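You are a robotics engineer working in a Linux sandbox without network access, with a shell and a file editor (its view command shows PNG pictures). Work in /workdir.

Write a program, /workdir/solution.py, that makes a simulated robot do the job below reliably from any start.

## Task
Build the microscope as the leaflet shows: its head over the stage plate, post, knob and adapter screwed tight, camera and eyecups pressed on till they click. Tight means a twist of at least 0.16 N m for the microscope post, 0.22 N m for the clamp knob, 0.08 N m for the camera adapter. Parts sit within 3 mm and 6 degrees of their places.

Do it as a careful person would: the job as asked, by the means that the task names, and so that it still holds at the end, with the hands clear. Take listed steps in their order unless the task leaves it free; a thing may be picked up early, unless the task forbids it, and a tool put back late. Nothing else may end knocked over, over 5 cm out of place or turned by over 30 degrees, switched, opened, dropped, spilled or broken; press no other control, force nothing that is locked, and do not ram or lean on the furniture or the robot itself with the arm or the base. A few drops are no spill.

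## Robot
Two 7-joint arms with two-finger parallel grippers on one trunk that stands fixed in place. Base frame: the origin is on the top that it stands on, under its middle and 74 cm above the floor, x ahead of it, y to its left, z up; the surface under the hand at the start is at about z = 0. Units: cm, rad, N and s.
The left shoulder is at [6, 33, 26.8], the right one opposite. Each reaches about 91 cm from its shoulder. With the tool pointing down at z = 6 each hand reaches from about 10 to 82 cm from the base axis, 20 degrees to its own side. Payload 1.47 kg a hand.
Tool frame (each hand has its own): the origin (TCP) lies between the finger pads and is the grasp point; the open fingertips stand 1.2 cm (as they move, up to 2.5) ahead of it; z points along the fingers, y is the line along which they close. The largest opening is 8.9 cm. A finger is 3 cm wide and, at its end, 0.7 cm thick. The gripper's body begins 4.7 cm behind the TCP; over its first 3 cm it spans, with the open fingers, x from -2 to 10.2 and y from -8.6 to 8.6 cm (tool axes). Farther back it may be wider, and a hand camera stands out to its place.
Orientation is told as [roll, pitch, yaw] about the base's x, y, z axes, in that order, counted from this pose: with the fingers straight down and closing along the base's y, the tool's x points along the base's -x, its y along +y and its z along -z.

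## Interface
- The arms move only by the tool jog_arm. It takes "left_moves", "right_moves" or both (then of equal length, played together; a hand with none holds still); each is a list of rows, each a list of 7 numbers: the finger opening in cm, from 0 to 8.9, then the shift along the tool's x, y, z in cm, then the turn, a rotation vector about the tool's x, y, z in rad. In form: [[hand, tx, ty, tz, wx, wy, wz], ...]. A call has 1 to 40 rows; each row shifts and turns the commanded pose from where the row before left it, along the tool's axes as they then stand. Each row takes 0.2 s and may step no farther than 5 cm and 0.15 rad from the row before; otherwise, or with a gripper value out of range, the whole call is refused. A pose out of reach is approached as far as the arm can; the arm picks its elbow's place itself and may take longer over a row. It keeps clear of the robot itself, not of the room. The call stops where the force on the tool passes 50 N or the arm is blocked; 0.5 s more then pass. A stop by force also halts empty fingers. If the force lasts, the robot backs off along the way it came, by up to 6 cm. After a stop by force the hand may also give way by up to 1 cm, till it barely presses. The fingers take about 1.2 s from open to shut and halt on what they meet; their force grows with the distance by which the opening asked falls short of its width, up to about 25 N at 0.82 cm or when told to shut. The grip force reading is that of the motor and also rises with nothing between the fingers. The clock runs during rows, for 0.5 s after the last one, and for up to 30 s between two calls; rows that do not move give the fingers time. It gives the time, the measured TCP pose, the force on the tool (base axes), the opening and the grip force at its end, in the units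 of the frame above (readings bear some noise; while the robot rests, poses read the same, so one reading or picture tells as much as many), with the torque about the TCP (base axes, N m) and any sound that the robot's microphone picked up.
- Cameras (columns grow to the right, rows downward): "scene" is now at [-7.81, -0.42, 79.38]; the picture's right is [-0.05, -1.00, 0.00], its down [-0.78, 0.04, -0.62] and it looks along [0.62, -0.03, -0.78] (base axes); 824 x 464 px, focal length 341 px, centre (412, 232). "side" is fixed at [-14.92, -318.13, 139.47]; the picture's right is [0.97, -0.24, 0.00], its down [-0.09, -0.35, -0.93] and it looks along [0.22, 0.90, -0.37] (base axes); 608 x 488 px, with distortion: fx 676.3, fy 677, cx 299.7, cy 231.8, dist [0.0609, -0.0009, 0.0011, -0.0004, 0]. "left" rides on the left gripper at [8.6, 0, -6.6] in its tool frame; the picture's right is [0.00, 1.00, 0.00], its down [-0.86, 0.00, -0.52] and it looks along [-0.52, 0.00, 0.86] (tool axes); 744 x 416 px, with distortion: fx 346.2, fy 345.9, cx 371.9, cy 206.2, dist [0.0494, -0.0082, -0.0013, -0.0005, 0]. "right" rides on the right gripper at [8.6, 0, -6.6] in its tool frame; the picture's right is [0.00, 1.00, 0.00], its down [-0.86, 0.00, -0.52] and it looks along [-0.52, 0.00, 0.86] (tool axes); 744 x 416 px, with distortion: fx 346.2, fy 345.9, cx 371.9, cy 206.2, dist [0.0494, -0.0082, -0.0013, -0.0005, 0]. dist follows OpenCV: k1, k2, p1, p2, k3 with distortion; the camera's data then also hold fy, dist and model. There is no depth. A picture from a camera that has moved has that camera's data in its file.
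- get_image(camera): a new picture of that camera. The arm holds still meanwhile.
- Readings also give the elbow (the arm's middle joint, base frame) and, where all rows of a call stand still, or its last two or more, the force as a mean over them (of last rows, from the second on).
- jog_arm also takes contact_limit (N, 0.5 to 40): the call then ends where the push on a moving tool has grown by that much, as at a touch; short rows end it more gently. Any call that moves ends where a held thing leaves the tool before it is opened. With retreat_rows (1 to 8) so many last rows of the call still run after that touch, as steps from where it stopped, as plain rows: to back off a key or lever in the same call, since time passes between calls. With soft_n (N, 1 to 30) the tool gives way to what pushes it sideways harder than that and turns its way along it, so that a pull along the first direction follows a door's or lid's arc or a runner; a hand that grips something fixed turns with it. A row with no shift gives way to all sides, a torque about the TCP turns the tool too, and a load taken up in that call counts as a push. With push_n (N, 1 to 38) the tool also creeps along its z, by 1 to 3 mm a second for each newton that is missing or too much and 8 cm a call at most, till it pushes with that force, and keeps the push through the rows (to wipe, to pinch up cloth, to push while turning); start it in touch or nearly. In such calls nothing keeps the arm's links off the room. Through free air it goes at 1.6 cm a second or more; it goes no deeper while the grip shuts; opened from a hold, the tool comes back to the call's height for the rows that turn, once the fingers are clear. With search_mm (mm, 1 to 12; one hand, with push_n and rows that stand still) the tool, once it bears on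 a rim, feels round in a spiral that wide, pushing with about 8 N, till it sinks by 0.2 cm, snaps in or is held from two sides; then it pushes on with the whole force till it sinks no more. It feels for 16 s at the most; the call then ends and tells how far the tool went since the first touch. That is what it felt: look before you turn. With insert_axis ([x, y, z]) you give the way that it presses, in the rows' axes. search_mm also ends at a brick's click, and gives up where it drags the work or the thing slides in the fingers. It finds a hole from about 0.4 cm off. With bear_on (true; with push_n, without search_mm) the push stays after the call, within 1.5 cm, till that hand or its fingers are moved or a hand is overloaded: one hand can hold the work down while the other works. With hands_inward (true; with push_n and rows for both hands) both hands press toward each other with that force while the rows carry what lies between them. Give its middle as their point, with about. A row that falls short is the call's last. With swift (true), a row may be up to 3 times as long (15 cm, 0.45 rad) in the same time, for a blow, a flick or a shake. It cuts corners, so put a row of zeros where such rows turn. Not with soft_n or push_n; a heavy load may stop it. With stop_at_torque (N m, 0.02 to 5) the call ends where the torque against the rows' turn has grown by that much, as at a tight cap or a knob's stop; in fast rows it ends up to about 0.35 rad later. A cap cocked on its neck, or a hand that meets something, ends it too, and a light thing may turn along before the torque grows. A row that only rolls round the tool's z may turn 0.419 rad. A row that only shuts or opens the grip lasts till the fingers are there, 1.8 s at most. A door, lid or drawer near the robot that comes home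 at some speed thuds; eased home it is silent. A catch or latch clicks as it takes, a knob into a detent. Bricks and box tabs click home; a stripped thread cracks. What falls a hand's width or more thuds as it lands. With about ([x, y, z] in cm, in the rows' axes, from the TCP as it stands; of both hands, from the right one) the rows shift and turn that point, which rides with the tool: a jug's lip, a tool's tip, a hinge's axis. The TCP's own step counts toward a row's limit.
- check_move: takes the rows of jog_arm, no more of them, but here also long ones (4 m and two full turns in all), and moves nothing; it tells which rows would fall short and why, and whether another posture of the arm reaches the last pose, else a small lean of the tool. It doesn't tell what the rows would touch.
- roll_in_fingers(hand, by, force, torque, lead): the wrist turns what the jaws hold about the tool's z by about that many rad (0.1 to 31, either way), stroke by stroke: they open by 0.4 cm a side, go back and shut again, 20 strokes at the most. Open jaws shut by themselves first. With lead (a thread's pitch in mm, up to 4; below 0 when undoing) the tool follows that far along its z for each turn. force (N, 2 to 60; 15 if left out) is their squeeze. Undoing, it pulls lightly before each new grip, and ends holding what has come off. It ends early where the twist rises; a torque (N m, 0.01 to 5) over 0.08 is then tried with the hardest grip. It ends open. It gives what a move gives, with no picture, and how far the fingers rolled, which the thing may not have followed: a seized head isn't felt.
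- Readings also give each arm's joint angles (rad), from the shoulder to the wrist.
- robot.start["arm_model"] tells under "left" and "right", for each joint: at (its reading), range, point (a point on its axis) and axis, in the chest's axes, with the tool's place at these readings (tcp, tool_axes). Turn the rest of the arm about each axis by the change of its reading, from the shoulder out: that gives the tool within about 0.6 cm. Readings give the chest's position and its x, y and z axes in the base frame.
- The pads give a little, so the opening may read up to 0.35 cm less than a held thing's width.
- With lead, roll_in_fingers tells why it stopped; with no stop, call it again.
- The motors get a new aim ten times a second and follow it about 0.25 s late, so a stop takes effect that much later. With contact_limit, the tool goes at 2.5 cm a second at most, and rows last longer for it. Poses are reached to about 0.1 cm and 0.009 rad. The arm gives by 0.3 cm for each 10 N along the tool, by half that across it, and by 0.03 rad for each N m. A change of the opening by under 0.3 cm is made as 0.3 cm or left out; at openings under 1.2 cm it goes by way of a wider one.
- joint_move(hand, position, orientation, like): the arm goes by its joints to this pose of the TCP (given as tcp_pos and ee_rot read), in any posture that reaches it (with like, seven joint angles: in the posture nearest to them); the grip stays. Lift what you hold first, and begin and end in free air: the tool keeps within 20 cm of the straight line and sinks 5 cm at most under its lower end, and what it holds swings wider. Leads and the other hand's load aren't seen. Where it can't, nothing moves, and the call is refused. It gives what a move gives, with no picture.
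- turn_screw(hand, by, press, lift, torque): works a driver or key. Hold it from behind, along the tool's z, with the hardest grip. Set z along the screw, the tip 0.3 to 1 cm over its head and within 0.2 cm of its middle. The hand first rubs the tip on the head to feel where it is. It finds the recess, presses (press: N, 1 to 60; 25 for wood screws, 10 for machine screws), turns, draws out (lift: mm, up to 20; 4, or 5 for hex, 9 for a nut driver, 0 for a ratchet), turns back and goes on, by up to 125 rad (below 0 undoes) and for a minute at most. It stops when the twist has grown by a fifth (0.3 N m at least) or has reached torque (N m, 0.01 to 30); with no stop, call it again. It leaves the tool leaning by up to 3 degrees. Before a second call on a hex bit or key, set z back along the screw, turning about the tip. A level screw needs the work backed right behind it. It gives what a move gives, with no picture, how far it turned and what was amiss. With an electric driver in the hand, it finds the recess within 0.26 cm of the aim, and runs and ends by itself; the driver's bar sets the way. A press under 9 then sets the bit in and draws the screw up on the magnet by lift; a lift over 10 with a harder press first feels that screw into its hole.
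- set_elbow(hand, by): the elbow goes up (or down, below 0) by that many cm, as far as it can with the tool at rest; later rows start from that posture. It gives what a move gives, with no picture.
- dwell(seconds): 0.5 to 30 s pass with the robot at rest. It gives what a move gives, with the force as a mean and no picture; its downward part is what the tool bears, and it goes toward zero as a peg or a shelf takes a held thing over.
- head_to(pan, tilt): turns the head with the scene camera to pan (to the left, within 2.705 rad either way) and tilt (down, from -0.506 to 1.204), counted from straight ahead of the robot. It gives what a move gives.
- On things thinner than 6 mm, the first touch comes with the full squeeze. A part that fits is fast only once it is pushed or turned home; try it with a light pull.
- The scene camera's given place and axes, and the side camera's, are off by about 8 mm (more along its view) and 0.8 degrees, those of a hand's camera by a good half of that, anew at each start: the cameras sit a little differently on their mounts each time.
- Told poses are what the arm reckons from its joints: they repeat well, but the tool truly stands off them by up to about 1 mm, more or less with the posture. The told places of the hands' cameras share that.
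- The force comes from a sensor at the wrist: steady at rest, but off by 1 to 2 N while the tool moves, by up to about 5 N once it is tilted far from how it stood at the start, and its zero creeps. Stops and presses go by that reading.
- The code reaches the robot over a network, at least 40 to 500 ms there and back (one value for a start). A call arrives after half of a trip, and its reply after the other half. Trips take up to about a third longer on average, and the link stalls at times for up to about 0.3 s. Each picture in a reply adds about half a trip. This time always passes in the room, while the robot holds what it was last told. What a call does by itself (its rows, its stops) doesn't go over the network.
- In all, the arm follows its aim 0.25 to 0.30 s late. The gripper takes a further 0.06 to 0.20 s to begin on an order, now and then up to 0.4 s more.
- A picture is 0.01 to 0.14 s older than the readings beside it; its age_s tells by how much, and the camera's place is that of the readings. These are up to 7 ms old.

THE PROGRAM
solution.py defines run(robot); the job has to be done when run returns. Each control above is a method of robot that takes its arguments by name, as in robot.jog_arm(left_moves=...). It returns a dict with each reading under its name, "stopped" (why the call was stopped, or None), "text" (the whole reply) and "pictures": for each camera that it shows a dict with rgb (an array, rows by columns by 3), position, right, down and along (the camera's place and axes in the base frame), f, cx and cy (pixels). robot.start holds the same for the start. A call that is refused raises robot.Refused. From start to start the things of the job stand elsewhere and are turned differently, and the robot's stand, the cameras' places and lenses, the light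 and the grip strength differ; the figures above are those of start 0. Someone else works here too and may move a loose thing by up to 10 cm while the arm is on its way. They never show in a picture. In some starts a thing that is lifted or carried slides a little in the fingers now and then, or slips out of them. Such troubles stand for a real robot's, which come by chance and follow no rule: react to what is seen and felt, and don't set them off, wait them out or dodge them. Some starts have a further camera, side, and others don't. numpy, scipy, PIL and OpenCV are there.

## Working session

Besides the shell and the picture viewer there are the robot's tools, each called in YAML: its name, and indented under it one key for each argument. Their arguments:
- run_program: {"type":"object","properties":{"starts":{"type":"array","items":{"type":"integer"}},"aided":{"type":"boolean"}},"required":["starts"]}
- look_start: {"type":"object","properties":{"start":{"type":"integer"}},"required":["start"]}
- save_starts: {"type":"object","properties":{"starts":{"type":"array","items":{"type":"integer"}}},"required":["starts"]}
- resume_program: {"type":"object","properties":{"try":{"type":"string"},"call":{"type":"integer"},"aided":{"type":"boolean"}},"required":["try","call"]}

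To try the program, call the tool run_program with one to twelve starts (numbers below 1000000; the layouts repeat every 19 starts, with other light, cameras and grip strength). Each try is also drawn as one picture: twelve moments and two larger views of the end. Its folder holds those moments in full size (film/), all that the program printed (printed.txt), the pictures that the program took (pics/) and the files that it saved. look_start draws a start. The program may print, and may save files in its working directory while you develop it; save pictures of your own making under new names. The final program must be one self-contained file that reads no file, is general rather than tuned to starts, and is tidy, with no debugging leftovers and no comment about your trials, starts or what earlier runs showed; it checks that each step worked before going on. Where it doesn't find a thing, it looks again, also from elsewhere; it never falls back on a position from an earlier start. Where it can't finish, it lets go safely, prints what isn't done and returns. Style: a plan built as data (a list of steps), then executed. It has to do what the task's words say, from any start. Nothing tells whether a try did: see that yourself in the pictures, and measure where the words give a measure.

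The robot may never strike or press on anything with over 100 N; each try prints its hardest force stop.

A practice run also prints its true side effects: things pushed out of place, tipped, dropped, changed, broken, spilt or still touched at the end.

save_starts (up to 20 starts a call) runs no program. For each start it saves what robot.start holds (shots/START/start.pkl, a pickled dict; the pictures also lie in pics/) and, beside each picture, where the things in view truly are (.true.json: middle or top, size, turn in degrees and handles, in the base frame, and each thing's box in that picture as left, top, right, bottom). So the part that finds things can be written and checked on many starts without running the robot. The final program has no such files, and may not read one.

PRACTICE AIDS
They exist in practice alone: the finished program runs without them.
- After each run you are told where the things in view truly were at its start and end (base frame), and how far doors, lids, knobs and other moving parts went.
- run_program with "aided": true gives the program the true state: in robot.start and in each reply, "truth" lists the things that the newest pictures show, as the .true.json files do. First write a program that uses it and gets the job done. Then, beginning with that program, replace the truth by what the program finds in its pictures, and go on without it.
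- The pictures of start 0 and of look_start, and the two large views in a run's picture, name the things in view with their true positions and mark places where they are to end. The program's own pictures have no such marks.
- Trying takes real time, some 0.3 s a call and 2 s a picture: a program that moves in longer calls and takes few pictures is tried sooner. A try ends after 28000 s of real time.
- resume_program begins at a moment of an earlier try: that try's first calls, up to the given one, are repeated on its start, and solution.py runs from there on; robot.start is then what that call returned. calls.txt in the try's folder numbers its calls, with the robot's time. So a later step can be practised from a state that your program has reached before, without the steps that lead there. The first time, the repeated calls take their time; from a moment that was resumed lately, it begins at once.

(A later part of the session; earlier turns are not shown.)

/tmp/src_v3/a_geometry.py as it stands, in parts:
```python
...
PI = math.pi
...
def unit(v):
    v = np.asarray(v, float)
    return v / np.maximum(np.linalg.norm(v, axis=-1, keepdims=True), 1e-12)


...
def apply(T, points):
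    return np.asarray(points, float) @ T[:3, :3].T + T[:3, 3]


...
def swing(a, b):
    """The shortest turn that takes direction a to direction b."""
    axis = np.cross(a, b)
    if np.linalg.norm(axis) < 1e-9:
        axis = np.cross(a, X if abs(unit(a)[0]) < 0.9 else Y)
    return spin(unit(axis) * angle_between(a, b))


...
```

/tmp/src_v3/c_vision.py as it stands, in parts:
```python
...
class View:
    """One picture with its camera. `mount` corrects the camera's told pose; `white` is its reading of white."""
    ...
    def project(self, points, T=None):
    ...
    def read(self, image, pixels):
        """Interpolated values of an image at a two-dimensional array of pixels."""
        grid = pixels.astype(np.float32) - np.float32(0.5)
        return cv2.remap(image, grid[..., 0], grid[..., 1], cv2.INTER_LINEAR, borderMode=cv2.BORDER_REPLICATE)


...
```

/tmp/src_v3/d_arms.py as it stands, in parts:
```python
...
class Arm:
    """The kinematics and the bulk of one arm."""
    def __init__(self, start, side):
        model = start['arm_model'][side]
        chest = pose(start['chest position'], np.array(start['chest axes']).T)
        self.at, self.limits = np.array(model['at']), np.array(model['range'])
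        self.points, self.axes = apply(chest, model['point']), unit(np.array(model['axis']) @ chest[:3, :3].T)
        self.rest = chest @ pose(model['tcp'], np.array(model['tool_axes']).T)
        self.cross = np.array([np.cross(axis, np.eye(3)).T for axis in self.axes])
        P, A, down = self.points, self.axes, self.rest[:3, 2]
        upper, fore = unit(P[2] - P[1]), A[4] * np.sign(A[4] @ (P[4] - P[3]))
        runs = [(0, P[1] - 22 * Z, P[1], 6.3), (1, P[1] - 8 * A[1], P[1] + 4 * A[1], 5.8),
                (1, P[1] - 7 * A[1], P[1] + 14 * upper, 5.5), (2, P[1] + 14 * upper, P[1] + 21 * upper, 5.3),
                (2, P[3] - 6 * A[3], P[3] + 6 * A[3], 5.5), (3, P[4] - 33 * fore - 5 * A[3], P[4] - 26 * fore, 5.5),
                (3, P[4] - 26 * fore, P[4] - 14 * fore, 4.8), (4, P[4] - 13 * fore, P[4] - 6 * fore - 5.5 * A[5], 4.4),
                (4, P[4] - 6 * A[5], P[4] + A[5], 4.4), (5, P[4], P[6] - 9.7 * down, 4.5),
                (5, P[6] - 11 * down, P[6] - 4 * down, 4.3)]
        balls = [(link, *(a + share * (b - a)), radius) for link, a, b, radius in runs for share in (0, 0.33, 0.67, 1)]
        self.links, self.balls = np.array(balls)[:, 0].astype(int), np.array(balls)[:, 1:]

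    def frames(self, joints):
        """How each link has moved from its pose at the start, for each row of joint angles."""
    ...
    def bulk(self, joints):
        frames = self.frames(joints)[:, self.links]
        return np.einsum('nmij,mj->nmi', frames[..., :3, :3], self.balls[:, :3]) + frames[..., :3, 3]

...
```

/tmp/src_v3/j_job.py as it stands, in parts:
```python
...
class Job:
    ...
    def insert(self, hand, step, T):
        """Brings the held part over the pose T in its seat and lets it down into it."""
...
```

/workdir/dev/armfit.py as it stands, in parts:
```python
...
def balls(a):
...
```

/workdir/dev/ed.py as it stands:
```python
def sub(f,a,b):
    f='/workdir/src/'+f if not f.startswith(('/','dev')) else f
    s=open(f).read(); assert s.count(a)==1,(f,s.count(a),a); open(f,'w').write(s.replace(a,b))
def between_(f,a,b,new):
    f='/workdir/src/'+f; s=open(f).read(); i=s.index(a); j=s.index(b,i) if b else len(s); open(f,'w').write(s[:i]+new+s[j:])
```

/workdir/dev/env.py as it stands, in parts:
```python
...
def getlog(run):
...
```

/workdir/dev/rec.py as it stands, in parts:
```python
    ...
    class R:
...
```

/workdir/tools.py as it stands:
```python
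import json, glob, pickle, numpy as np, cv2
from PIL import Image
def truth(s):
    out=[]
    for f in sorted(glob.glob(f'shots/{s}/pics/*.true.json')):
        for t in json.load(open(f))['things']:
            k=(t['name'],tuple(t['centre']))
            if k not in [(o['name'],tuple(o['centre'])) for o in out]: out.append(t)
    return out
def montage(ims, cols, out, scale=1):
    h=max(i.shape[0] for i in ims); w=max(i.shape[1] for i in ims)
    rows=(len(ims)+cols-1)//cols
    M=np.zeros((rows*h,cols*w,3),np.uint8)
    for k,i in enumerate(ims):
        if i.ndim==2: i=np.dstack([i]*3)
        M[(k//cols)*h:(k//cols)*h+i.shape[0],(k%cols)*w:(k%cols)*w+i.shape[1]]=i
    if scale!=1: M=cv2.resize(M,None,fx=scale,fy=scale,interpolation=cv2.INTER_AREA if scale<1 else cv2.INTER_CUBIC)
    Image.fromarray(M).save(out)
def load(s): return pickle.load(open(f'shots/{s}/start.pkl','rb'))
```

```bash
cd /workdir && cat dev/v9.py dev/t17.py dev/env.py dev/ed.py dev/resume.py dev/main_resume.py; ls runs | tail -20
```

```text
from env import *
log=getlog('24'); start=log[0][2]; ims=[]; rd=dict(start)
for i,(n,a,r) in enumerate(log):
    if isinstance(r,dict): rd.update(r)
    if n!='get_image': continue
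    v=View(r['pictures']['scene']); k=2; side='right' if rd['head pan, tilt'][0]<0 else 'left'
    arm=Arm(start,side); B=arm.bulk(np.array(rd[side+'_joint angles']))[0]
    im=cv2.resize(v.raw,None,fx=k,fy=k,interpolation=cv2.INTER_CUBIC); mask=np.zeros(im.shape[:2],np.uint8)
    for p,rad,l in zip(B,arm.balls[:,3],arm.links):
        s=unit(p-v.eye); R=swing(Z,s); ring=p+rad*np.c_[np.cos(np.arange(40)*PI/20),np.sin(np.arange(40)*PI/20),np.zeros(40)]@R.T
        cv2.fillPoly(mask,[np.round(v.project(ring)*k).astype(np.int32)],255)
    cv2.drawContours(im,cv2.findContours(mask,cv2.RETR_LIST,cv2.CHAIN_APPROX_NONE)[0],-1,(255,0,0),1)
    c=(v.project(B[8:20].mean(0))*k).astype(int); c=np.clip(c,(290,230),(im.shape[1]-290,im.shape[0]-230))
    ims.append(im[c[1]-230:c[1]+230,c[0]-290:c[0]+290])
montage(ims,3,'pics/m1.png')
# least clearance of the real (logged) arm postures to the leaflet and the room
from env import *
for run in sys.argv[1:]:
    job=job_at(run,'stage plate'); b=job.bench; log=getlog(run); leaf=b.one('leaflet'); print(run,'leaflet',leaf.middle(),yaw_of(leaf.T)*57.3,[ (t['centre'],t['yaw']) for t in truth(start_of(run)%19) if 'leaflet' in t['name']])
    for h in b.hands:
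        idx=[i for i,(n,a,r) in enumerate(log) if isinstance(r,dict) and f'{h.side}_joint angles' in r]
        Q=np.array([log[i][2][f'{h.side}_joint angles'] for i in idx])
        Qi=np.vstack([Q[:-1]+s*(Q[1:]-Q[:-1]) for s in (0.25,0.5,0.75,1)]); ii=np.tile(idx[1:],4)
        B=h.arm.bulk(Qi); m=h.arm.links>0
        for nm,S in (('leaflet',leaf.solids()),('room',b.room[1:])):
            d=np.min([s.distance(B[:,m])-h.arm.balls[m,3] for s in S],0); dm=d.min(1); o=np.argsort(dm); seen=[]
            for k in o:
                if dm[k]<2.2 and all(abs(ii[k]-j)>12 for j in seen) and len(seen)<4:
                    seen.append(ii[k]); print('  ',h.side,nm,'call',ii[k],log[ii[k]][0],'%.2f'%dm[k],'link',h.arm.links[m][d[k].argmin()],B[k,m][d[k].argmin()],Qi[k])
            print('  ',h.side,nm,'least %.2f'%dm.min())
import sys,glob,os; os.chdir('/workdir'); sys.path.insert(0,'/workdir'); sys.path.insert(0,'/workdir/dev')
from tools import *
for _f in sorted(glob.glob('src/*.py')): exec(compile(open(_f).read(),_f,'exec'))
np.set_printoptions(precision=2,suppress=True,linewidth=200)
def overlay(v,items,size=400,pad=14,centre=None):
    O=[(Outline(v,S,T),T) for S,T in items]; pts=[o.locate(T)[0] for o,T in O if len(o.points)]
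    if not pts: return np.zeros((size,size,3),np.uint8)
    at=np.vstack(pts)
    lo=np.maximum(at.min(0)-pad,0).astype(int); hi=np.minimum(at.max(0)+pad,v.size).astype(int); k=size/max(hi-lo)
    im=cv2.resize((255*(v.raw[lo[1]:hi[1],lo[0]:hi[0]]/255.)**0.6).astype(np.uint8),None,fx=k,fy=k,interpolation=cv2.INTER_CUBIC)
    for p in at: cv2.circle(im,tuple((((p-lo)*k-0.5)*16).astype(int)),12,(255,40,0),-1,cv2.LINE_AA,4)
    return im
def rundir(run):
    a=str(run).split('_'); return glob.glob(f'/workdir/runs/{int(a[0]):03d}_start'+(a[1] if len(a)>1 else '*'))[0]
def getlog(run):
    d=rundir(run); log=pickle.load(open(d+'/log.pkl','rb'))
    files=sorted(f for f in glob.glob(d+'/pics/*.png') if not os.path.basename(f).startswith('000_')); files.sort(key=lambda f:int(os.path.basename(f).split('_')[0])); k=0
    k=len(files)-sum(len(r['pictures']) for n,a,r in log[1:] if isinstance(r,dict) and r.get('pictures'))
    class Lazy(dict):
        def __missing__(s,key):
            if key=='rgb': return np.array(Image.open(s['file']).convert('RGB'))
            raise KeyError(key)
    for c,p in list((log[0][2].get('pictures') or {}).items()): log[0][2]['pictures'][c]=Lazy(p,file=f'{d}/pics/000_{c}.png')
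    for name,a,rep in log[1:]:
        if isinstance(rep,dict) and rep.get('pictures'):
            for c,p in list(rep['pictures'].items()):
                rep['pictures'][c]=Lazy(p,file=files[k]); assert files[k].endswith(c+'.png'),(files[k],c); k+=1
    return log
def start_of(run): return int(rundir(run).split('start')[-1])
class Replay:
    class Refused(Exception): pass
    class End(BaseException): pass
    def __init__(s,run,upto=None): s.log=getlog(run); s.start=s.log[0][2]; s.n=0; s.upto=upto or len(s.log)-1
    def __getattr__(s,name):
        def call(**k):
            s.n+=1
            if s.n>s.upto: raise s.End('end')
            nm,a,rep=s.log[s.n]
            if nm!=name: raise s.End(f'diverged at {s.n}: {name} vs {nm}')
            if isinstance(rep,str): raise s.Refused(rep)
            return rep
        return call
def pics_of(log): return [(i,a['camera'],rep['pictures'][a['camera']],rep) for i,(n,a,rep) in enumerate(log) if n=='get_image']

SURVEYS=['6_0']+[f'7_{s}' for s in range(20,31)]+[f'8_{s}' for s in range(32,38)]
NAMES={'stage plate':'stage plate','spot lamp':'lamp','spacer sleeve':'sleeve','focus arm':'focus arm','microscope head':'head','eyepiece':'eyepiece','microscope post':'post','clamp knob':'knob','eyecup':'eyecup','camera adapter':'adapter','microscope camera':'camera','microscope leaflet':'leaflet','microscope base':'base'}
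def survey_data(run):
    log=getlog(run); r=Replay(run); readings=dict(r.start); hands={s:Hand(r,s,readings) for s in('left','right')}; views={'left':[],'right':[]}
    tr=truth(start_of(run)%19); b=[t for t in tr if 'base' in t['name']][0]['centre']
    for i,c,p,rep in pics_of(log)[:14]:
        v=View(p); v.tool=v.told@inverse(CAMERA_MOUNT); v.screens=[s.moved(v.tool) for s in finger_solids(8.9)]; views[c].append(v)
    for c,h in hands.items():
        base,st=calibrate(h,views[c][:3],pose((b[0]+1,b[1]-1,0.7)))
        for v in views[c][3:]: v.set_mount(h.mount); v.set_white(h.white)
    return list(hands.values()),views,base,tr

exec(open('dev/rec.py').read().split('class Recorder')[0])
def note(*a): print(*[_fmt(x) for x in a])
def checkpoint(job,name): pass
def job_at(run,name):
    log=getlog(run); st=pickle.load(open(rundir(run)+'/check.pkl','rb'))[name]
    start=log[0][2] if not os.path.exists(rundir(run)+'/origin.pkl') else pickle.load(open(rundir(run)+'/origin.pkl','rb'))[0]
    r=Replay(run); r.n=st['call']; return restore(r,st,start)
def sub(f,a,b):
    f='/workdir/src/'+f if not f.startswith(('/','dev')) else f
    s=open(f).read(); assert s.count(a)==1,(f,s.count(a),a); open(f,'w').write(s.replace(a,b))
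def between_(f,a,b,new):
    f='/workdir/src/'+f; s=open(f).read(); i=s.index(a); j=s.index(b,i) if b else len(s); open(f,'w').write(s[:i]+new+s[j:])
# usage: python3 dev/resume.py RUN CHECKPOINT [main file]; builds a solution.py that goes on from that checkpoint
from env import *
import base64,subprocess,zlib
run,name=sys.argv[1:3]; d=rundir(run)
state=pickle.load(open(d+'/check.pkl','rb'))[name]
start=pickle.load(open(d+'/log.pkl','rb'))[0][2]
if os.path.exists(d+'/origin.pkl'): start,offset=pickle.load(open(d+'/origin.pkl','rb'))
else: offset=0
log=pickle.load(open(d+'/log.pkl','rb'))
refused=sum(isinstance(r,str) for n,a,r in log[:state['call']+1])
call=state['call']+offset
blob=base64.b64encode(zlib.compress(pickle.dumps((state,{k:v for k,v in start.items() if k!='pictures'},call)))).decode()
body=open('dev/'+sys.argv[3]+'.py').read() if len(sys.argv)>3 else '''def go(job,name):
    for step in PLAN:
        if step.name not in job.bench.built:
            checkpoint(job,step.name); job.install(step)
    job.finish()
'''
open('dev/main_resume.py','w').write(f'''import base64,zlib,pickle
{body}
def run(robot):
    state,start,call=pickle.loads(zlib.decompress(base64.b64decode({blob!r})))
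    pickle.dump((start,call),open('origin.pkl','wb'))
    go(restore(robot,state,start),{name!r})
''')
subprocess.run(['python3','build.py','main_resume','rec'])
print(os.path.basename(d),'call',call,'refused before',refused,'t',state['readings']['t'])
import base64,zlib,pickle
def go(job,name):
    b=job.bench; step=[s for s in PLAN if s.name==name[:-6]][0]
    hand=[h for h in job.hands if h.load][0]; thing=hand.load
    view=hand.look(); job.lookout.refit_load(hand,view)
    seat=b.seat_of(step); held=view.tool@inverse(hand.grip)
    job.lookout.refit_microscope([view],held[:3,3],Thing(thing.kind,held).solids())
    seat=b.seat_of(step); goal=seat@turned(Z*yaw_of(inverse(seat)@held))
    job.lower(hand,step,goal); hand.load=None
    r=hand.call('roll_in_fingers',hand=hand.side,by=31,force=25,torque=1.4*step.torque,lead=1.25); note(r['text'][-700:])
    hand.opening=hand.width; hand.jog(hand.still(3)); note('open',hand.reading('wrist_torque')*100)
    hand.set_opening(0); hand.jog(hand.still(3)); note('shut',hand.reading('wrist_torque')*100,hand.reading('wrist_force'))
    for sign in (1,)*6+(-1,)*12:
        hand.jog([[0,0,0,0,0,0,sign*0.012]]+hand.still(2)); note(sign,hand.reading('wrist_torque')*100,yaw_of(hand.told)*57.3)

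def run(robot):
    state,start,call=pickle.loads(zlib.decompress(base64.b64decode('eJztWQlUFMe6BhwQEHflKiK2eVHR4Dg7DGq6FbUFFJe4RQPYDA0zMMxMZmERcVc0afcxid5E40XjNYmYGOOSp/bExOzu28PrdSeCuBNwj7equntYZrnEm/eOLyd9jkx31VdV3//X/9fyOUu0ykfhg54ieyQj0lB6vX1kii8TYNXqDJkWe7I9MpJplkNZ7UyowZZjKhCnaoxmWpxj01t1lNlMFdiZkFQzrTEaLFazTWO1r7Qz/ghpZ5ob0jnISnuiz3x7nG+avdg+1h6Z6JsoShQtsGsDGf90a4GJho38MmLsixZy9c0Y3wH2pKSkhKfgQX8Sfaz2tEVxs05OD7x89+ktvLhHJq6+r2d9+CfjzM13XtkTT/DluIAT6ict+OdYddavzm/heYqeWy7l7p/buB3SIIVvK/RZGmWh7drm2mBoozakoYUdAOe8y5on1WCMjaON7xbuznZyrgnbErptbzzBl+MFPE6oP2nb/Sil8xMXbvd4zkkj+r6hTrryb7hznBc24ByYocu32sy0xSvv58/XzfU0laGnrV5pH+wwrm3vh7fwo6IRovbjSvCp1xhRv7FRbBFDJC4doyT+58pneMdxJSz7C+kHcesCHvdZVKhgi83XW3S0dXF06jbxw4gv++DshmG/bvRR4jPD8TJIO0ZeOehACNUkdzcKES1NpXvlvLnLmf4XwRi1Zw3aE/1yna5+qyItPtcvgajhynEBJ9SfkhaGfrrugccQ0U09UOo7sSfRFM4LSaJNHeegDKPGZsEoc45X4vInE9vVgIEC/7qxiDRnOYmPiPul+vyRoQRfjgs4of7dv62ILnvwyCPxkPFh1Xlb+zSVeLgcPZB4gEVP07nPlpHR5y4eIMqGeszIA12Hn3vl68ceWVtkny2puOTbVNaykJ/AcxCFiMlo8R7WnjgXLO/+0b5jnjlLZtccur/KM+eBo3vJek5pKmf8bgZ6kKc1VA5tpryyXlRxuzQXjHL/LcmbF/559+W+0TZ8nbEYvxa369OJK8YQQrnGsGo9jI/UgqGjVu7XsXvjt3SbXebn4PEsX45fn7BgtB7gpv9XJ1ncuPXPkozZBmPaM3lann+x987Tnj19KODN0dlzXNc9wdMbpp9UXB0lb6qnb//kjI4WFiuVSWMmPWV9tsA+m/bt4gEtEzxSj1F2fCnohOetpuPHFUsSbU0OkuN16RhIF9AmHa3xznv7j9mHK8A4wdaKm6XHfn65c9AtSbc4C2s6GXupzGc4IZSP7vXFokqA++a97wK615jxTZXU8p0pSoLHC+WsqLrHq8cAbtJ/J/mEVVX+9jDRZnmju+WD6ofnQPf3Pjog7zxk877gyrtL+jzOZfvtuzx+gWMIIZQX7/vwOnTfeP2LKa+/JWXbfqba2oNWEjxeKMeV9NqrsL+0khMrAzo9A12mOZVOmay02auX/XfUbp5VcZMd/vbj2nXLjrCqO9+Y+78+hw0h25+XFZHEt9cOD61degQ/dbR44WGAiz44eblDnotvuHBnz5SIOOLHNttGXdo6j133IbZ1xk+ZOF39TiQDaP+9466786I/fZZk1FM5Jq+cUxWHP5evK8R7n0sefaRexBY0JzvJRQlEJFfOpvE4ob7f7gg/oggjGrMQIvrzAXuufJng51LvjjOI6Frnsqed7fXwYaselxtegl+fvOuNhIe3nAkoKVryxYzQBOImV45/z+OE+gUrqJMjprdzNCZQy9ONnX8kMTn9GegyASABNTbvTo4N0Z+Cy8HZL3vmV9T6sSPy8+lr5dns+qLvX+26O4kQyoky1bmev97Cb0ztIgt1rGKVH82URhiUBI8XyvFp5X/bHgZwUe0nVn/R7dozpN8yb3RXbCwa8Qmg+5cTl46d3XHjZTKi85p/nJmNV2CBi6+tTyCE8nFVT6t+AbjHo5KPWt7PYg++p9Yv1ikJHs/y5Xj5sqKYjQB3bHVKVeG1it9Ml2b802w6vdUO7lDasERfbVpiMBOkpzOsGIrvxFZMsFmXqRU+W2sTEptrBycGaGMT/ZlgDSzF0LaUGKSVJYpsjL+WMqSj2xe8lvnnGG0G76eDpCdJd+8BE8qUA2a3CBjL1uR0KTWfSseTb4SVPd62lt04bW7VjF5j8aArr2ZAl3R++t34U5/o2NJY7fvD2x1iu/mfrRUfTme7SE4H796hw+d273j1JsAd+fGtnpoRPzfJJYx/nlbndoNqNh+x7MShdURr+PTTEQsmjQnrtjqTQK2DwcUSXCStOqPBq6nCkN4p1VH7vXGIbHOjiTaAG7LdGQZMS73RaKFThQqtPziKgvs0ZQa3W23b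hvdbbUfX221cILdrtifsCwCKaQEuOxZrap4u3aq1k0RAh2kXydIOTLDeSKU7S1twbRhRplnnPcd5+qyLRSmFrx3ova1ReZPdwU46PCbr7L5AokluE0Hy9sSWNpgpm7zRLZiQvgru9IEdrYOHHu+Dnx6+QJJXZWYJKmnUzpkl7Pvz7tvVxVHsxWG/boKBH2j64TgWnMkqqKC/aF68wKamlO87fc2MXzi90BgVkokf2zJ2PLw5dRw88/Dx6rOubnBDV1vqOZQL8uGTRXwFH002MW1TafmFjCwUytrPn/f41e4hiXY1+5e+Flmr3atltfvjAmsjX1u6v6YdF3zab0HAjamaH7FrrPY7kgjehd6133uzS+MzRPLRhEo8eLKk/6D2tftSQycSW964zGJR1z5Z8sLPeMshx0W5c3Ts1B+XB5SDHfvM+0fmldImMBPD157f3Q8POtNpzbsAT3U5/86Qb6z43gmL7q2aUMmKtsfdO7nzBaJJdh1JstFMoBnct5F8BVfP5har0WSi0+1JjMhK51vtk277gVU7FlPLYsTSYLhMp1o1plRwA4vFpihlYokqCpOKldFRmEwpliuTOQhNp5qNoNUUiVgikUVh/E9fuVgqV/GYPLMOZGyG0ayhAbCvVKyAOCVAgb8NMFaj+XUbAoF+ohFAxnXKw2A+c1kei8nFclVdqYk2C0MAA+RcRZZRZ7BilCFTT1sQR2WMCnYni1ajXqUKaJNKKkdDSSRy+ClTIIxKIvCn9WnGPNBcqhLHxCDzowEppRySRxtYPUfJ5WJkvxJ0B3pTSMXqGAHl9FXfes4CIBlwp0oANXIW4Iq4SSFa3hDk9Ba0hLOAA0ukArC+vxRiVXS94noOA4PwFY0cBidIrkJ9KmJ4J0mjoZPUCgXvM/Spiub8Kpc5jeWdBqYb+KwvmBMl4KhUigFCo6UtVgw4TAe3tQYGgB+ZShytFkBUPiIyRSqW8ONJpFxARHExBz9RZV0ZekelycnBUGTCTJQhCrOCswgaS6pEs69WqJPtjK8V7BeLfdClkgmpH/bwnEESCc1LwRYznMQfRMB070YS6ldXg2cNDbciZwYgMD41beSxO5sf1704gkKLX/ILSaCZNo1TAbVg+SMpiV/gEpZk+ReaaeuSGFyTT+GiM+Y6yf4UCdeq3s69lmZaN0oSYFow3B6nXWTauWYKqB0wgjO8rUu6cAZdcsxtZ3h7MYkf/ccLR8qnDiZx5uNAac/KAuCPQ2XQNpLVrrTuyZrxkMSrb723rW+rCSR+OX1yOIDRTL384bwp4dgAJ3JrJ/Cvg+feskEqcXBiDliLa74iHfHNTgcPNG0giSFPTCXglWZC6ucU5xin9wVGhB+iGAJ86ZJcXJPvV6O5JNnd/ItwSaeZdq6pxvlkHjpxFJKsXXjhS8AkN8464OJ2yOBSpr2b1LOTOM9AGM5lCtiLPSvzTzz5hWTPwd/qHSS7XGv+BPv6XRJ/GrZuX+5320l2ujApD8EkDVoUTeIH4UyIOoMgrZeOXIePOQWFdAzgvUskruYjulXDzGxkr/BCxP4wEM4CmN+6JIVYBL8tBHKY6lJVeFzfuvBE1UKpE9egWvioexFwNGDXMJc5dl+jUOtF4jdTlPj0G8tpJogy56TmGNNpPdroRDAG0Zsfxbe5mX0/d+3+QyRb9X3XDpf3HAdOHpkVGjEqF0RMz68PvJ2UQbJlj/APzj2eBlw6t1fmyFA56RB9e+zbXctOgWuNGcwPLRjsCDQOWd574TKS4F+QIQ4f2YSnX3Y8TxI+BSevlMztRXvGsh8eutl6wGflJBE0dI9viaGfN+zDYt31qCs0KD0zKz6jMNUDFrA0wVASWBL8LQPk1Cw3fv831Y5woTqezxNCdhOFNT+8kNbxXPaQhCoFrZZc5/17coscMQhmcclpMIoCxVKTqokT6IMk8P18vKo+R2c0YKSIytc5Q881eNjb9YzArwV/MKLf3EKwqq2W7Gt5o3ejyDyruTMIm+Ig2csXWnZ53baEZK98XFbx8uApXPWFF1vkNxt2lsQr1pyIGrD2BgiRHsNAjxJuXqrix8zZvDIE4GZEQiTJfv7kjTO7aybzrZmrzbburCTxqrQdpUUTckg8bnMfyXgZxbXuw2cFSwhrWF3YB1j0unQuwRZxD800A8ukvZF3DqANiiQiuP0BJILVaNSn1k9O1pmcwjjCyByNxqOTOF/CGSGwxJ2tnSzB5RwtNDDRssJ9fXxQg/KC6V+te0KR7N7Lj/YWYjIS3xKcmdaq4ihIi9Ajy4uywcY3zXawxY4bmWD7uOOn6t/DRDqavZL61fbaUDorguvnOc6yrF51FJ055PCeYh6qg0u4Lc4xCEb5/qUkMbAztyyj6nA+xRz4B3y2DOSzgAuDD9GSTDow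IRVjudNBk6rjhH22hXDIkeSj/RlYKKmz0MvqjLx2uRyup3tJvLL1AzM5VN3QQnbnpEud6ZdOkOy2hYdMsY9mkvit7xKTf9Lc4arLSf6kdfVnmGHrSLYwcI2frccwLvh+3q6e1CYticSvdOveN0+6jGRPJGsW0vatfOvYFSX+r/QErVEWh5FsbL3IxhOE0BX2n7rQzVJzFgrJldWfD18ibi4/JYJb8HvcCkVnDazzCts4WUg2of7QrkkV1kRmNpBVViqbNtgZHzt/uMuhKQNW7wTzEE3sQLCo8TMrnCicp5HGLZznx6PCi104v/Tj9Dh0CLFglF5vzMMozGozGzAqzWizYlYtjcFVpZcFm4YZM7glqA04aXRaaQPZyJ0WaaYrf7nEdAbMDPqIwSK5nqGA19vOzIH9IEqY0eDsFNNo4caajqUVYJQFy7FptPA3D/yjLNl0en+E1BhzckAvAAaOKTRmAN3rdbRF6AgMB8jpdQY6CjbOoMzADqMhE344B8oER0YXkor/DyRVzyPJ3giOaKHCPBqcYS06AyCF6OnMFlgDWHARuDOYW43YDcLRspo7JLtGjryRvSk60DNlyAZHZGAdTZmBRZmUDhwJjWZMZ8G0tD4dyzAbczBrnhFwABunW2MBFNoLa0B+WGxmUGE00K4Oj34eHd4qQwdGA7abjXo9nQ5uGSFX9W/GrZoNZR2zMRvs+IkiRoy09t+YzKI7mx+BvsCadwPeM7rTTLhrnqCOnyeHRMJPxKopAYgLNzfnC3uJ23RdrZU3tPZ/O/5sNvfi3GFOnJOIJY2lOblcrIqOwuRSMdRg5AqxUupGm+M1kTolraHO5BlRX2RygdSXl2LEMdFu5TiJICe6qHFqJaf6xKjUnBiogPKPWMZ/KnhtSQkVKJlYqY5uJMhBlTEKUwIk+FGoxVK1G0FOLZYokCAph9pdTJ2I5sk97nQ4LxBPDnIV4JCHPAhwEvcCnATNLdT/oOwGYEpohFgi5UQwzkFIsAQOUkhVjdW3aCQfwtgAflJBwfI/095kDbU32X+kvWnv1v03kRvljTiJzrf17n2DBqEjjhvlzfVk6jx6elDevLXwoLx5a+JGeeu+F53M3CtvOC84eVTeboKD1Kjz/cHFUtDZLoLP9MldoUbBK0JnQuK/SFHiJP5wxgOoz5EO0TeboAjnqrw5AnnVh4hX8BfG4e9wR3y3ylvcfO426WjB79WCVOhOefPqS/fKm7cmnpQ3r5PsRnkTJsC98uYMPU/KG16Omr8Obq/VO4au/+FLcHvlVDV4e0WyLok7lTdB/AS313twxtwob0S4oLzhn/EyyQiC5/+7Km993Cpvff5U3v5U3v5U3v7Qylvp76S8ffL8K2+7//DK2/4/vPL2YyPl7WATlLfD/zfKm21kim+xXfwvIpTw+w==')))
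    pickle.dump((start,call),open('origin.pkl','wb'))
    go(restore(robot,state,start),'camera adapter hover')
009_start23
010_start23
011_start23
012_start23
013_start23
014_start23
015_start23
016_start23
017_start23
018_start23
019_start38
019_start39
020_start38
021_start38
021_start39
021_start40
021_start41
022_start41
023_start41
024_start40
```

```bash
cd /workdir && python3 - <<'E'
exec(open('dev/ed.py').read())
sub('d_arms.py',"""        runs = [(0, P[1] - 22 * Z, P[1], 6.3), (1, P[1] - 8 * A[1], P[1] + 4 * A[1], 5.8),
                (1, P[1] - 7 * A[1], P[1] + 14 * upper, 5.5), (2, P[1] + 14 * upper, P[1] + 21 * upper, 5.3),
""","""        housing = P[1] - 7 * A[1]
        runs = [(0, P[1] - 22 * Z, P[1], 6.3), (1, housing, P[1] + A[1], 5.8), (1, housing, housing + 11 * upper, 5.8),
                (1, housing + 11 * upper, P[1] + 16 * upper, 5.5), (2, P[1] + 14 * upper, P[1] + 22 * upper, 5.3),
""")
E
python3 dev/v9.py
```

```text
(no output)
```

View /workdir/pics/m1.png

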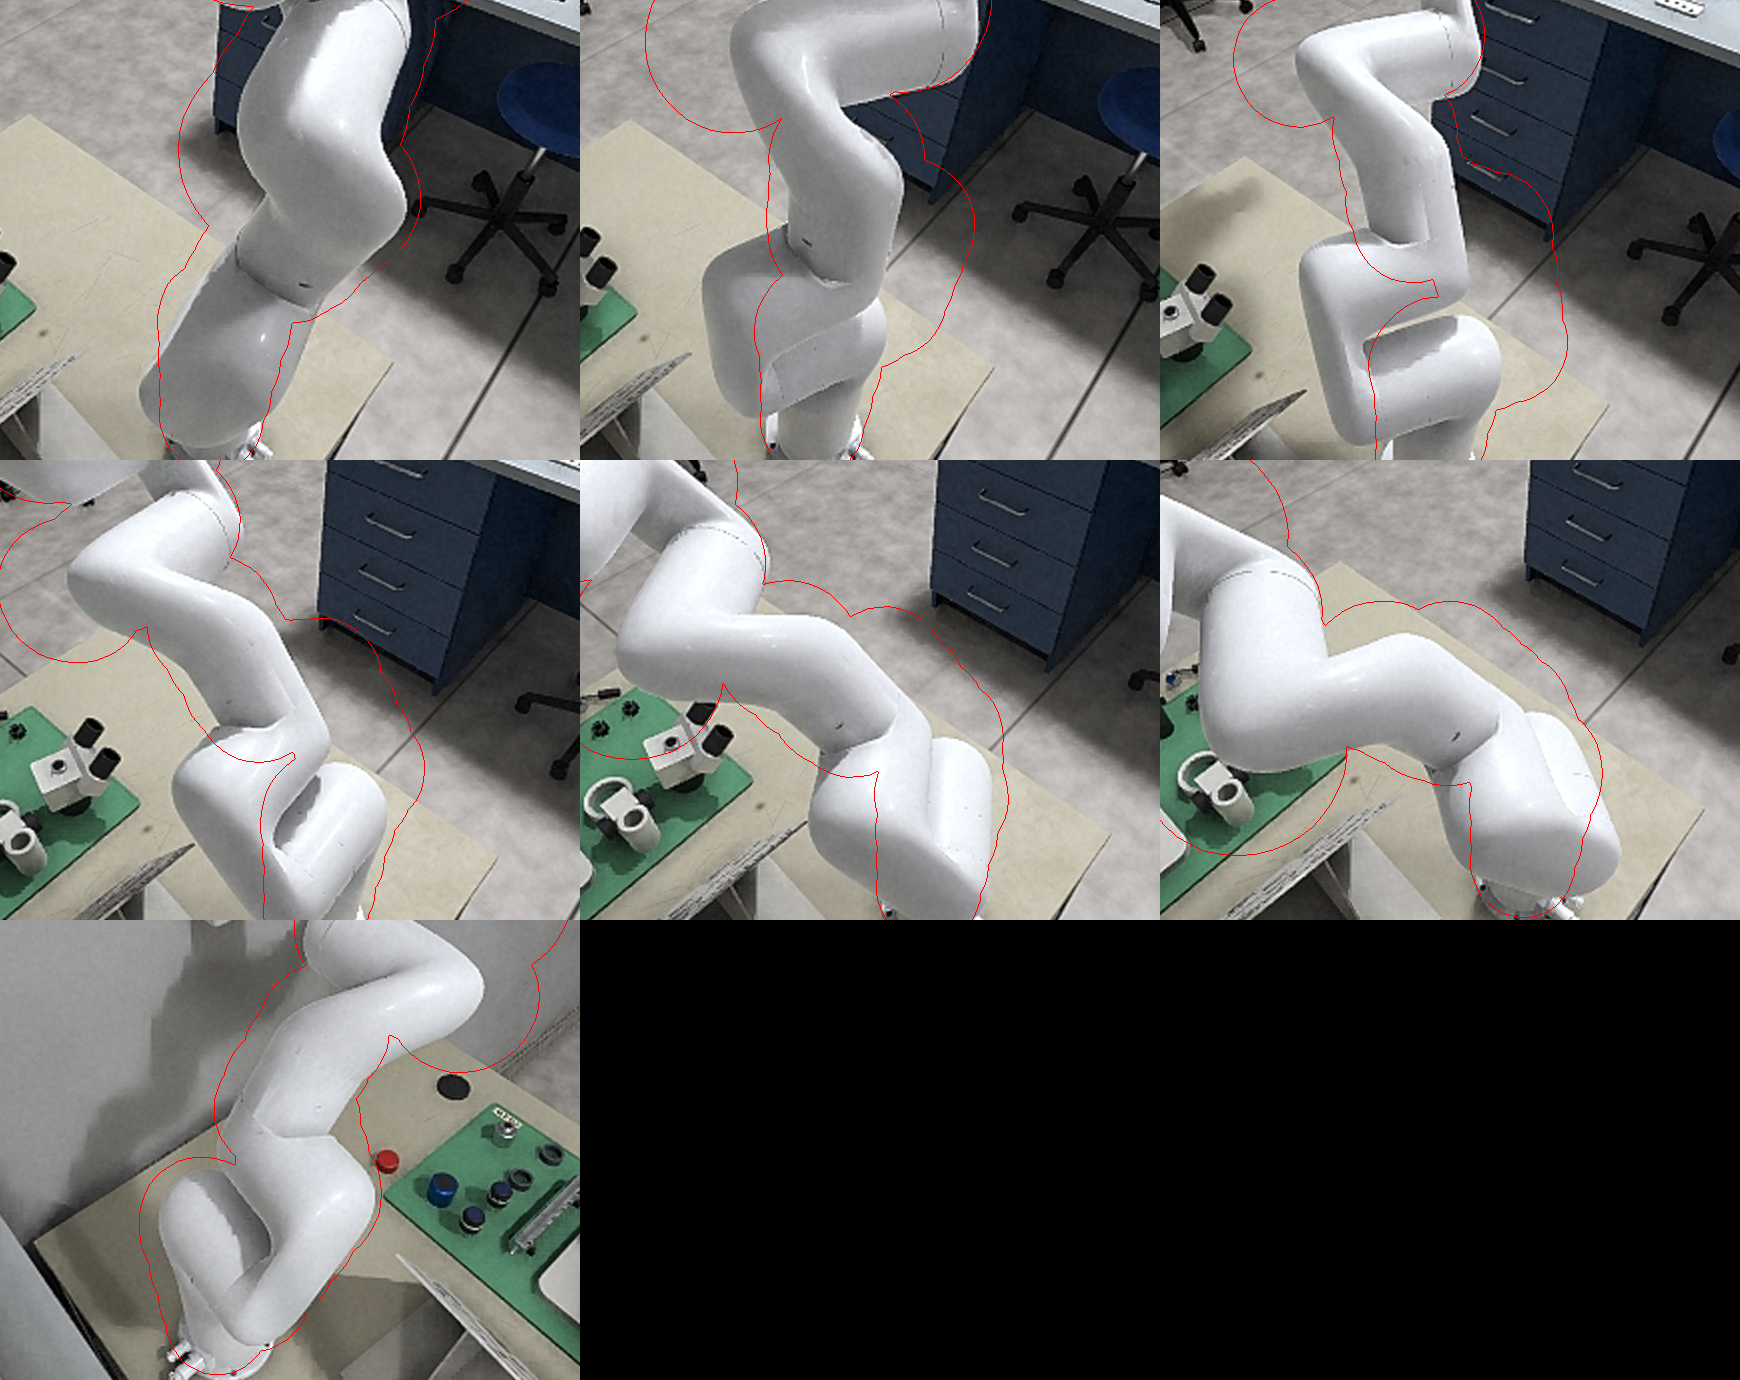

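```bash
cd /workdir && python3 - <<'E'
import sys; sys.path.insert(0,'dev')
from env import *
start=getlog('24')[0][2]
for side in ('left','right'):
    a=Arm(start,side); print(side,a.at); 
    F=a.frames(np.zeros(7))[0]
    for k in range(7): print(k,apply(F[k],a.points[k]),F[k][:3,:3]@a.axes[k],a.limits[k])
E
```

```text
left [-0.99 -0.49  0.71  2.26  0.33  1.27  2.7 ]
0 [ 6.01 33.01 26.8 ] [ 0.  0. -1.] [-3.05  3.05]
1 [ 6.01 33.01 26.8 ] [0. 1. 0.] [-2.02  2.06]
2 [ 6.01 33.01 56.11] [ 0. -0. -1.] [-3.05  3.05]
3 [11.26 33.01 56.1 ] [ 0.  1. -0.] [-0.05  3.16]
4 [ 3.51 33.01 90.35] [-0. -0. -1.] [-3.05  3.05]
5 [ 3.51 33.01 90.35] [ 0.  1. -0.] [-1.66  3.11]
6 [ -4.09  33.01 100.06] [-0. -0. -1.] [-3.05  3.05]
right [ 0.21  0.24  0.43  1.71 -0.11  1.22 -2.48]
0 [  5.99 -32.99  26.8 ] [0. 0. 1.] [-3.05  3.05]
1 [  5.99 -32.99  26.8 ] [0. 1. 0.] [-2.02  2.06]
2 [  5.99 -33.    56.1 ] [0. 0. 1.] [-3.05  3.05]
3 [ 11.25 -32.99  56.1 ] [ 0.  1. -0.] [-0.05  3.16]
4 [  3.49 -32.99  90.34] [-0.  0.  1.] [-3.05  3.05]
5 [  3.49 -32.99  90.34] [ 0.  1. -0.] [-1.66  3.11]
6 [ -4.11 -32.98 100.04] [-0.  0.  1.] [-3.05  3.05]
```

```bash
cd /workdir && python3 - <<'E'
exec(open('dev/ed.py').read())
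between_('d_arms.py',"        housing = P[1]","        balls = [(link,","""        inward = A[1] if side == 'right' else -A[1]
        housing = P[1] + 7 * inward
        runs = [(0, P[1] - 22 * Z, P[1], 6.3), (1, housing, P[1] - inward, 5.8), (1, housing, housing + 11 * upper, 5.8),
                (1, housing + 11 * upper, P[1] + 16 * upper, 5.5), (2, P[1] + 14 * upper, P[1] + 22 * upper, 5.3),
                (2, P[3] + 2.5 * inward, P[3] - 6 * inward, 5.5), (3, P[4] - 33 * fore - 5 * inward, P[4] - 26 * fore, 5.5),
                (3, P[4] - 26 * fore, P[4] - 14 * fore, 4.8), (4, P[4] - 13 * fore, P[4] - 6 * fore - 5.5 * across, 4.4),
                (4, P[4] - 6 * across, P[4] + across, 4.4), (5, P[4], P[6] - 9.7 * down, 4.5),
                (5, P[6] - 11 * down, P[6] - 4 * down, 4.3)]
""")
sub('d_arms.py',"        inward = A[1] if side == 'right' else -A[1]\n","        inward, elbow_in, across = A[[1, 3, 5]] * (1 if side == 'right' else -1)\n")
sub('d_arms.py',"(2, P[3] + 2.5 * inward, P[3] - 6 * inward, 5.5), (3, P[4] - 33 * fore - 5 * inward,","(2, P[3] + 2.5 * elbow_in, P[3] - 6 * elbow_in, 5.5), (3, P[4] - 33 * fore - 5 * elbow_in,")
E
python3 dev/v9.py; ls shots | head -30; cat > dev/v10.py <<'E'
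from env import *
ims=[]
for s in sys.argv[1:]:
    start=pickle.load(open(f'shots/{s}/start.pkl','rb'))
    v=View(start['pictures']['scene']); k=2
    im=cv2.resize(v.raw,None,fx=k,fy=k,interpolation=cv2.INTER_CUBIC)
    for side in ('left','right'):
        arm=Arm(start,side); B=arm.bulk(np.array(start[side+'_joint angles']))[0]; mask=np.zeros(im.shape[:2],np.uint8)
        for p,rad,l in zip(B,arm.balls[:,3],arm.links):
            s=unit(p-v.eye); R=swing(Z,s); ring=p+rad*np.c_[np.cos(np.arange(40)*PI/20),np.sin(np.arange(40)*PI/20),np.zeros(40)]@R.T
            cv2.fillPoly(mask,[np.round(v.project(ring)*k).astype(np.int32)],255)
        cv2.drawContours(im,cv2.findContours(mask,cv2.RETR_LIST,cv2.CHAIN_APPROX_NONE)[0],-1,(255,0,0),1)
    ims.append(im[:700])
montage(ims,1,'pics/m2.png')
E
python3 dev/v10.py 1 2
```

```text
0
1
10
11
12
13
14
15
16
17
18
2
3
4
5
6
7
8
9
```

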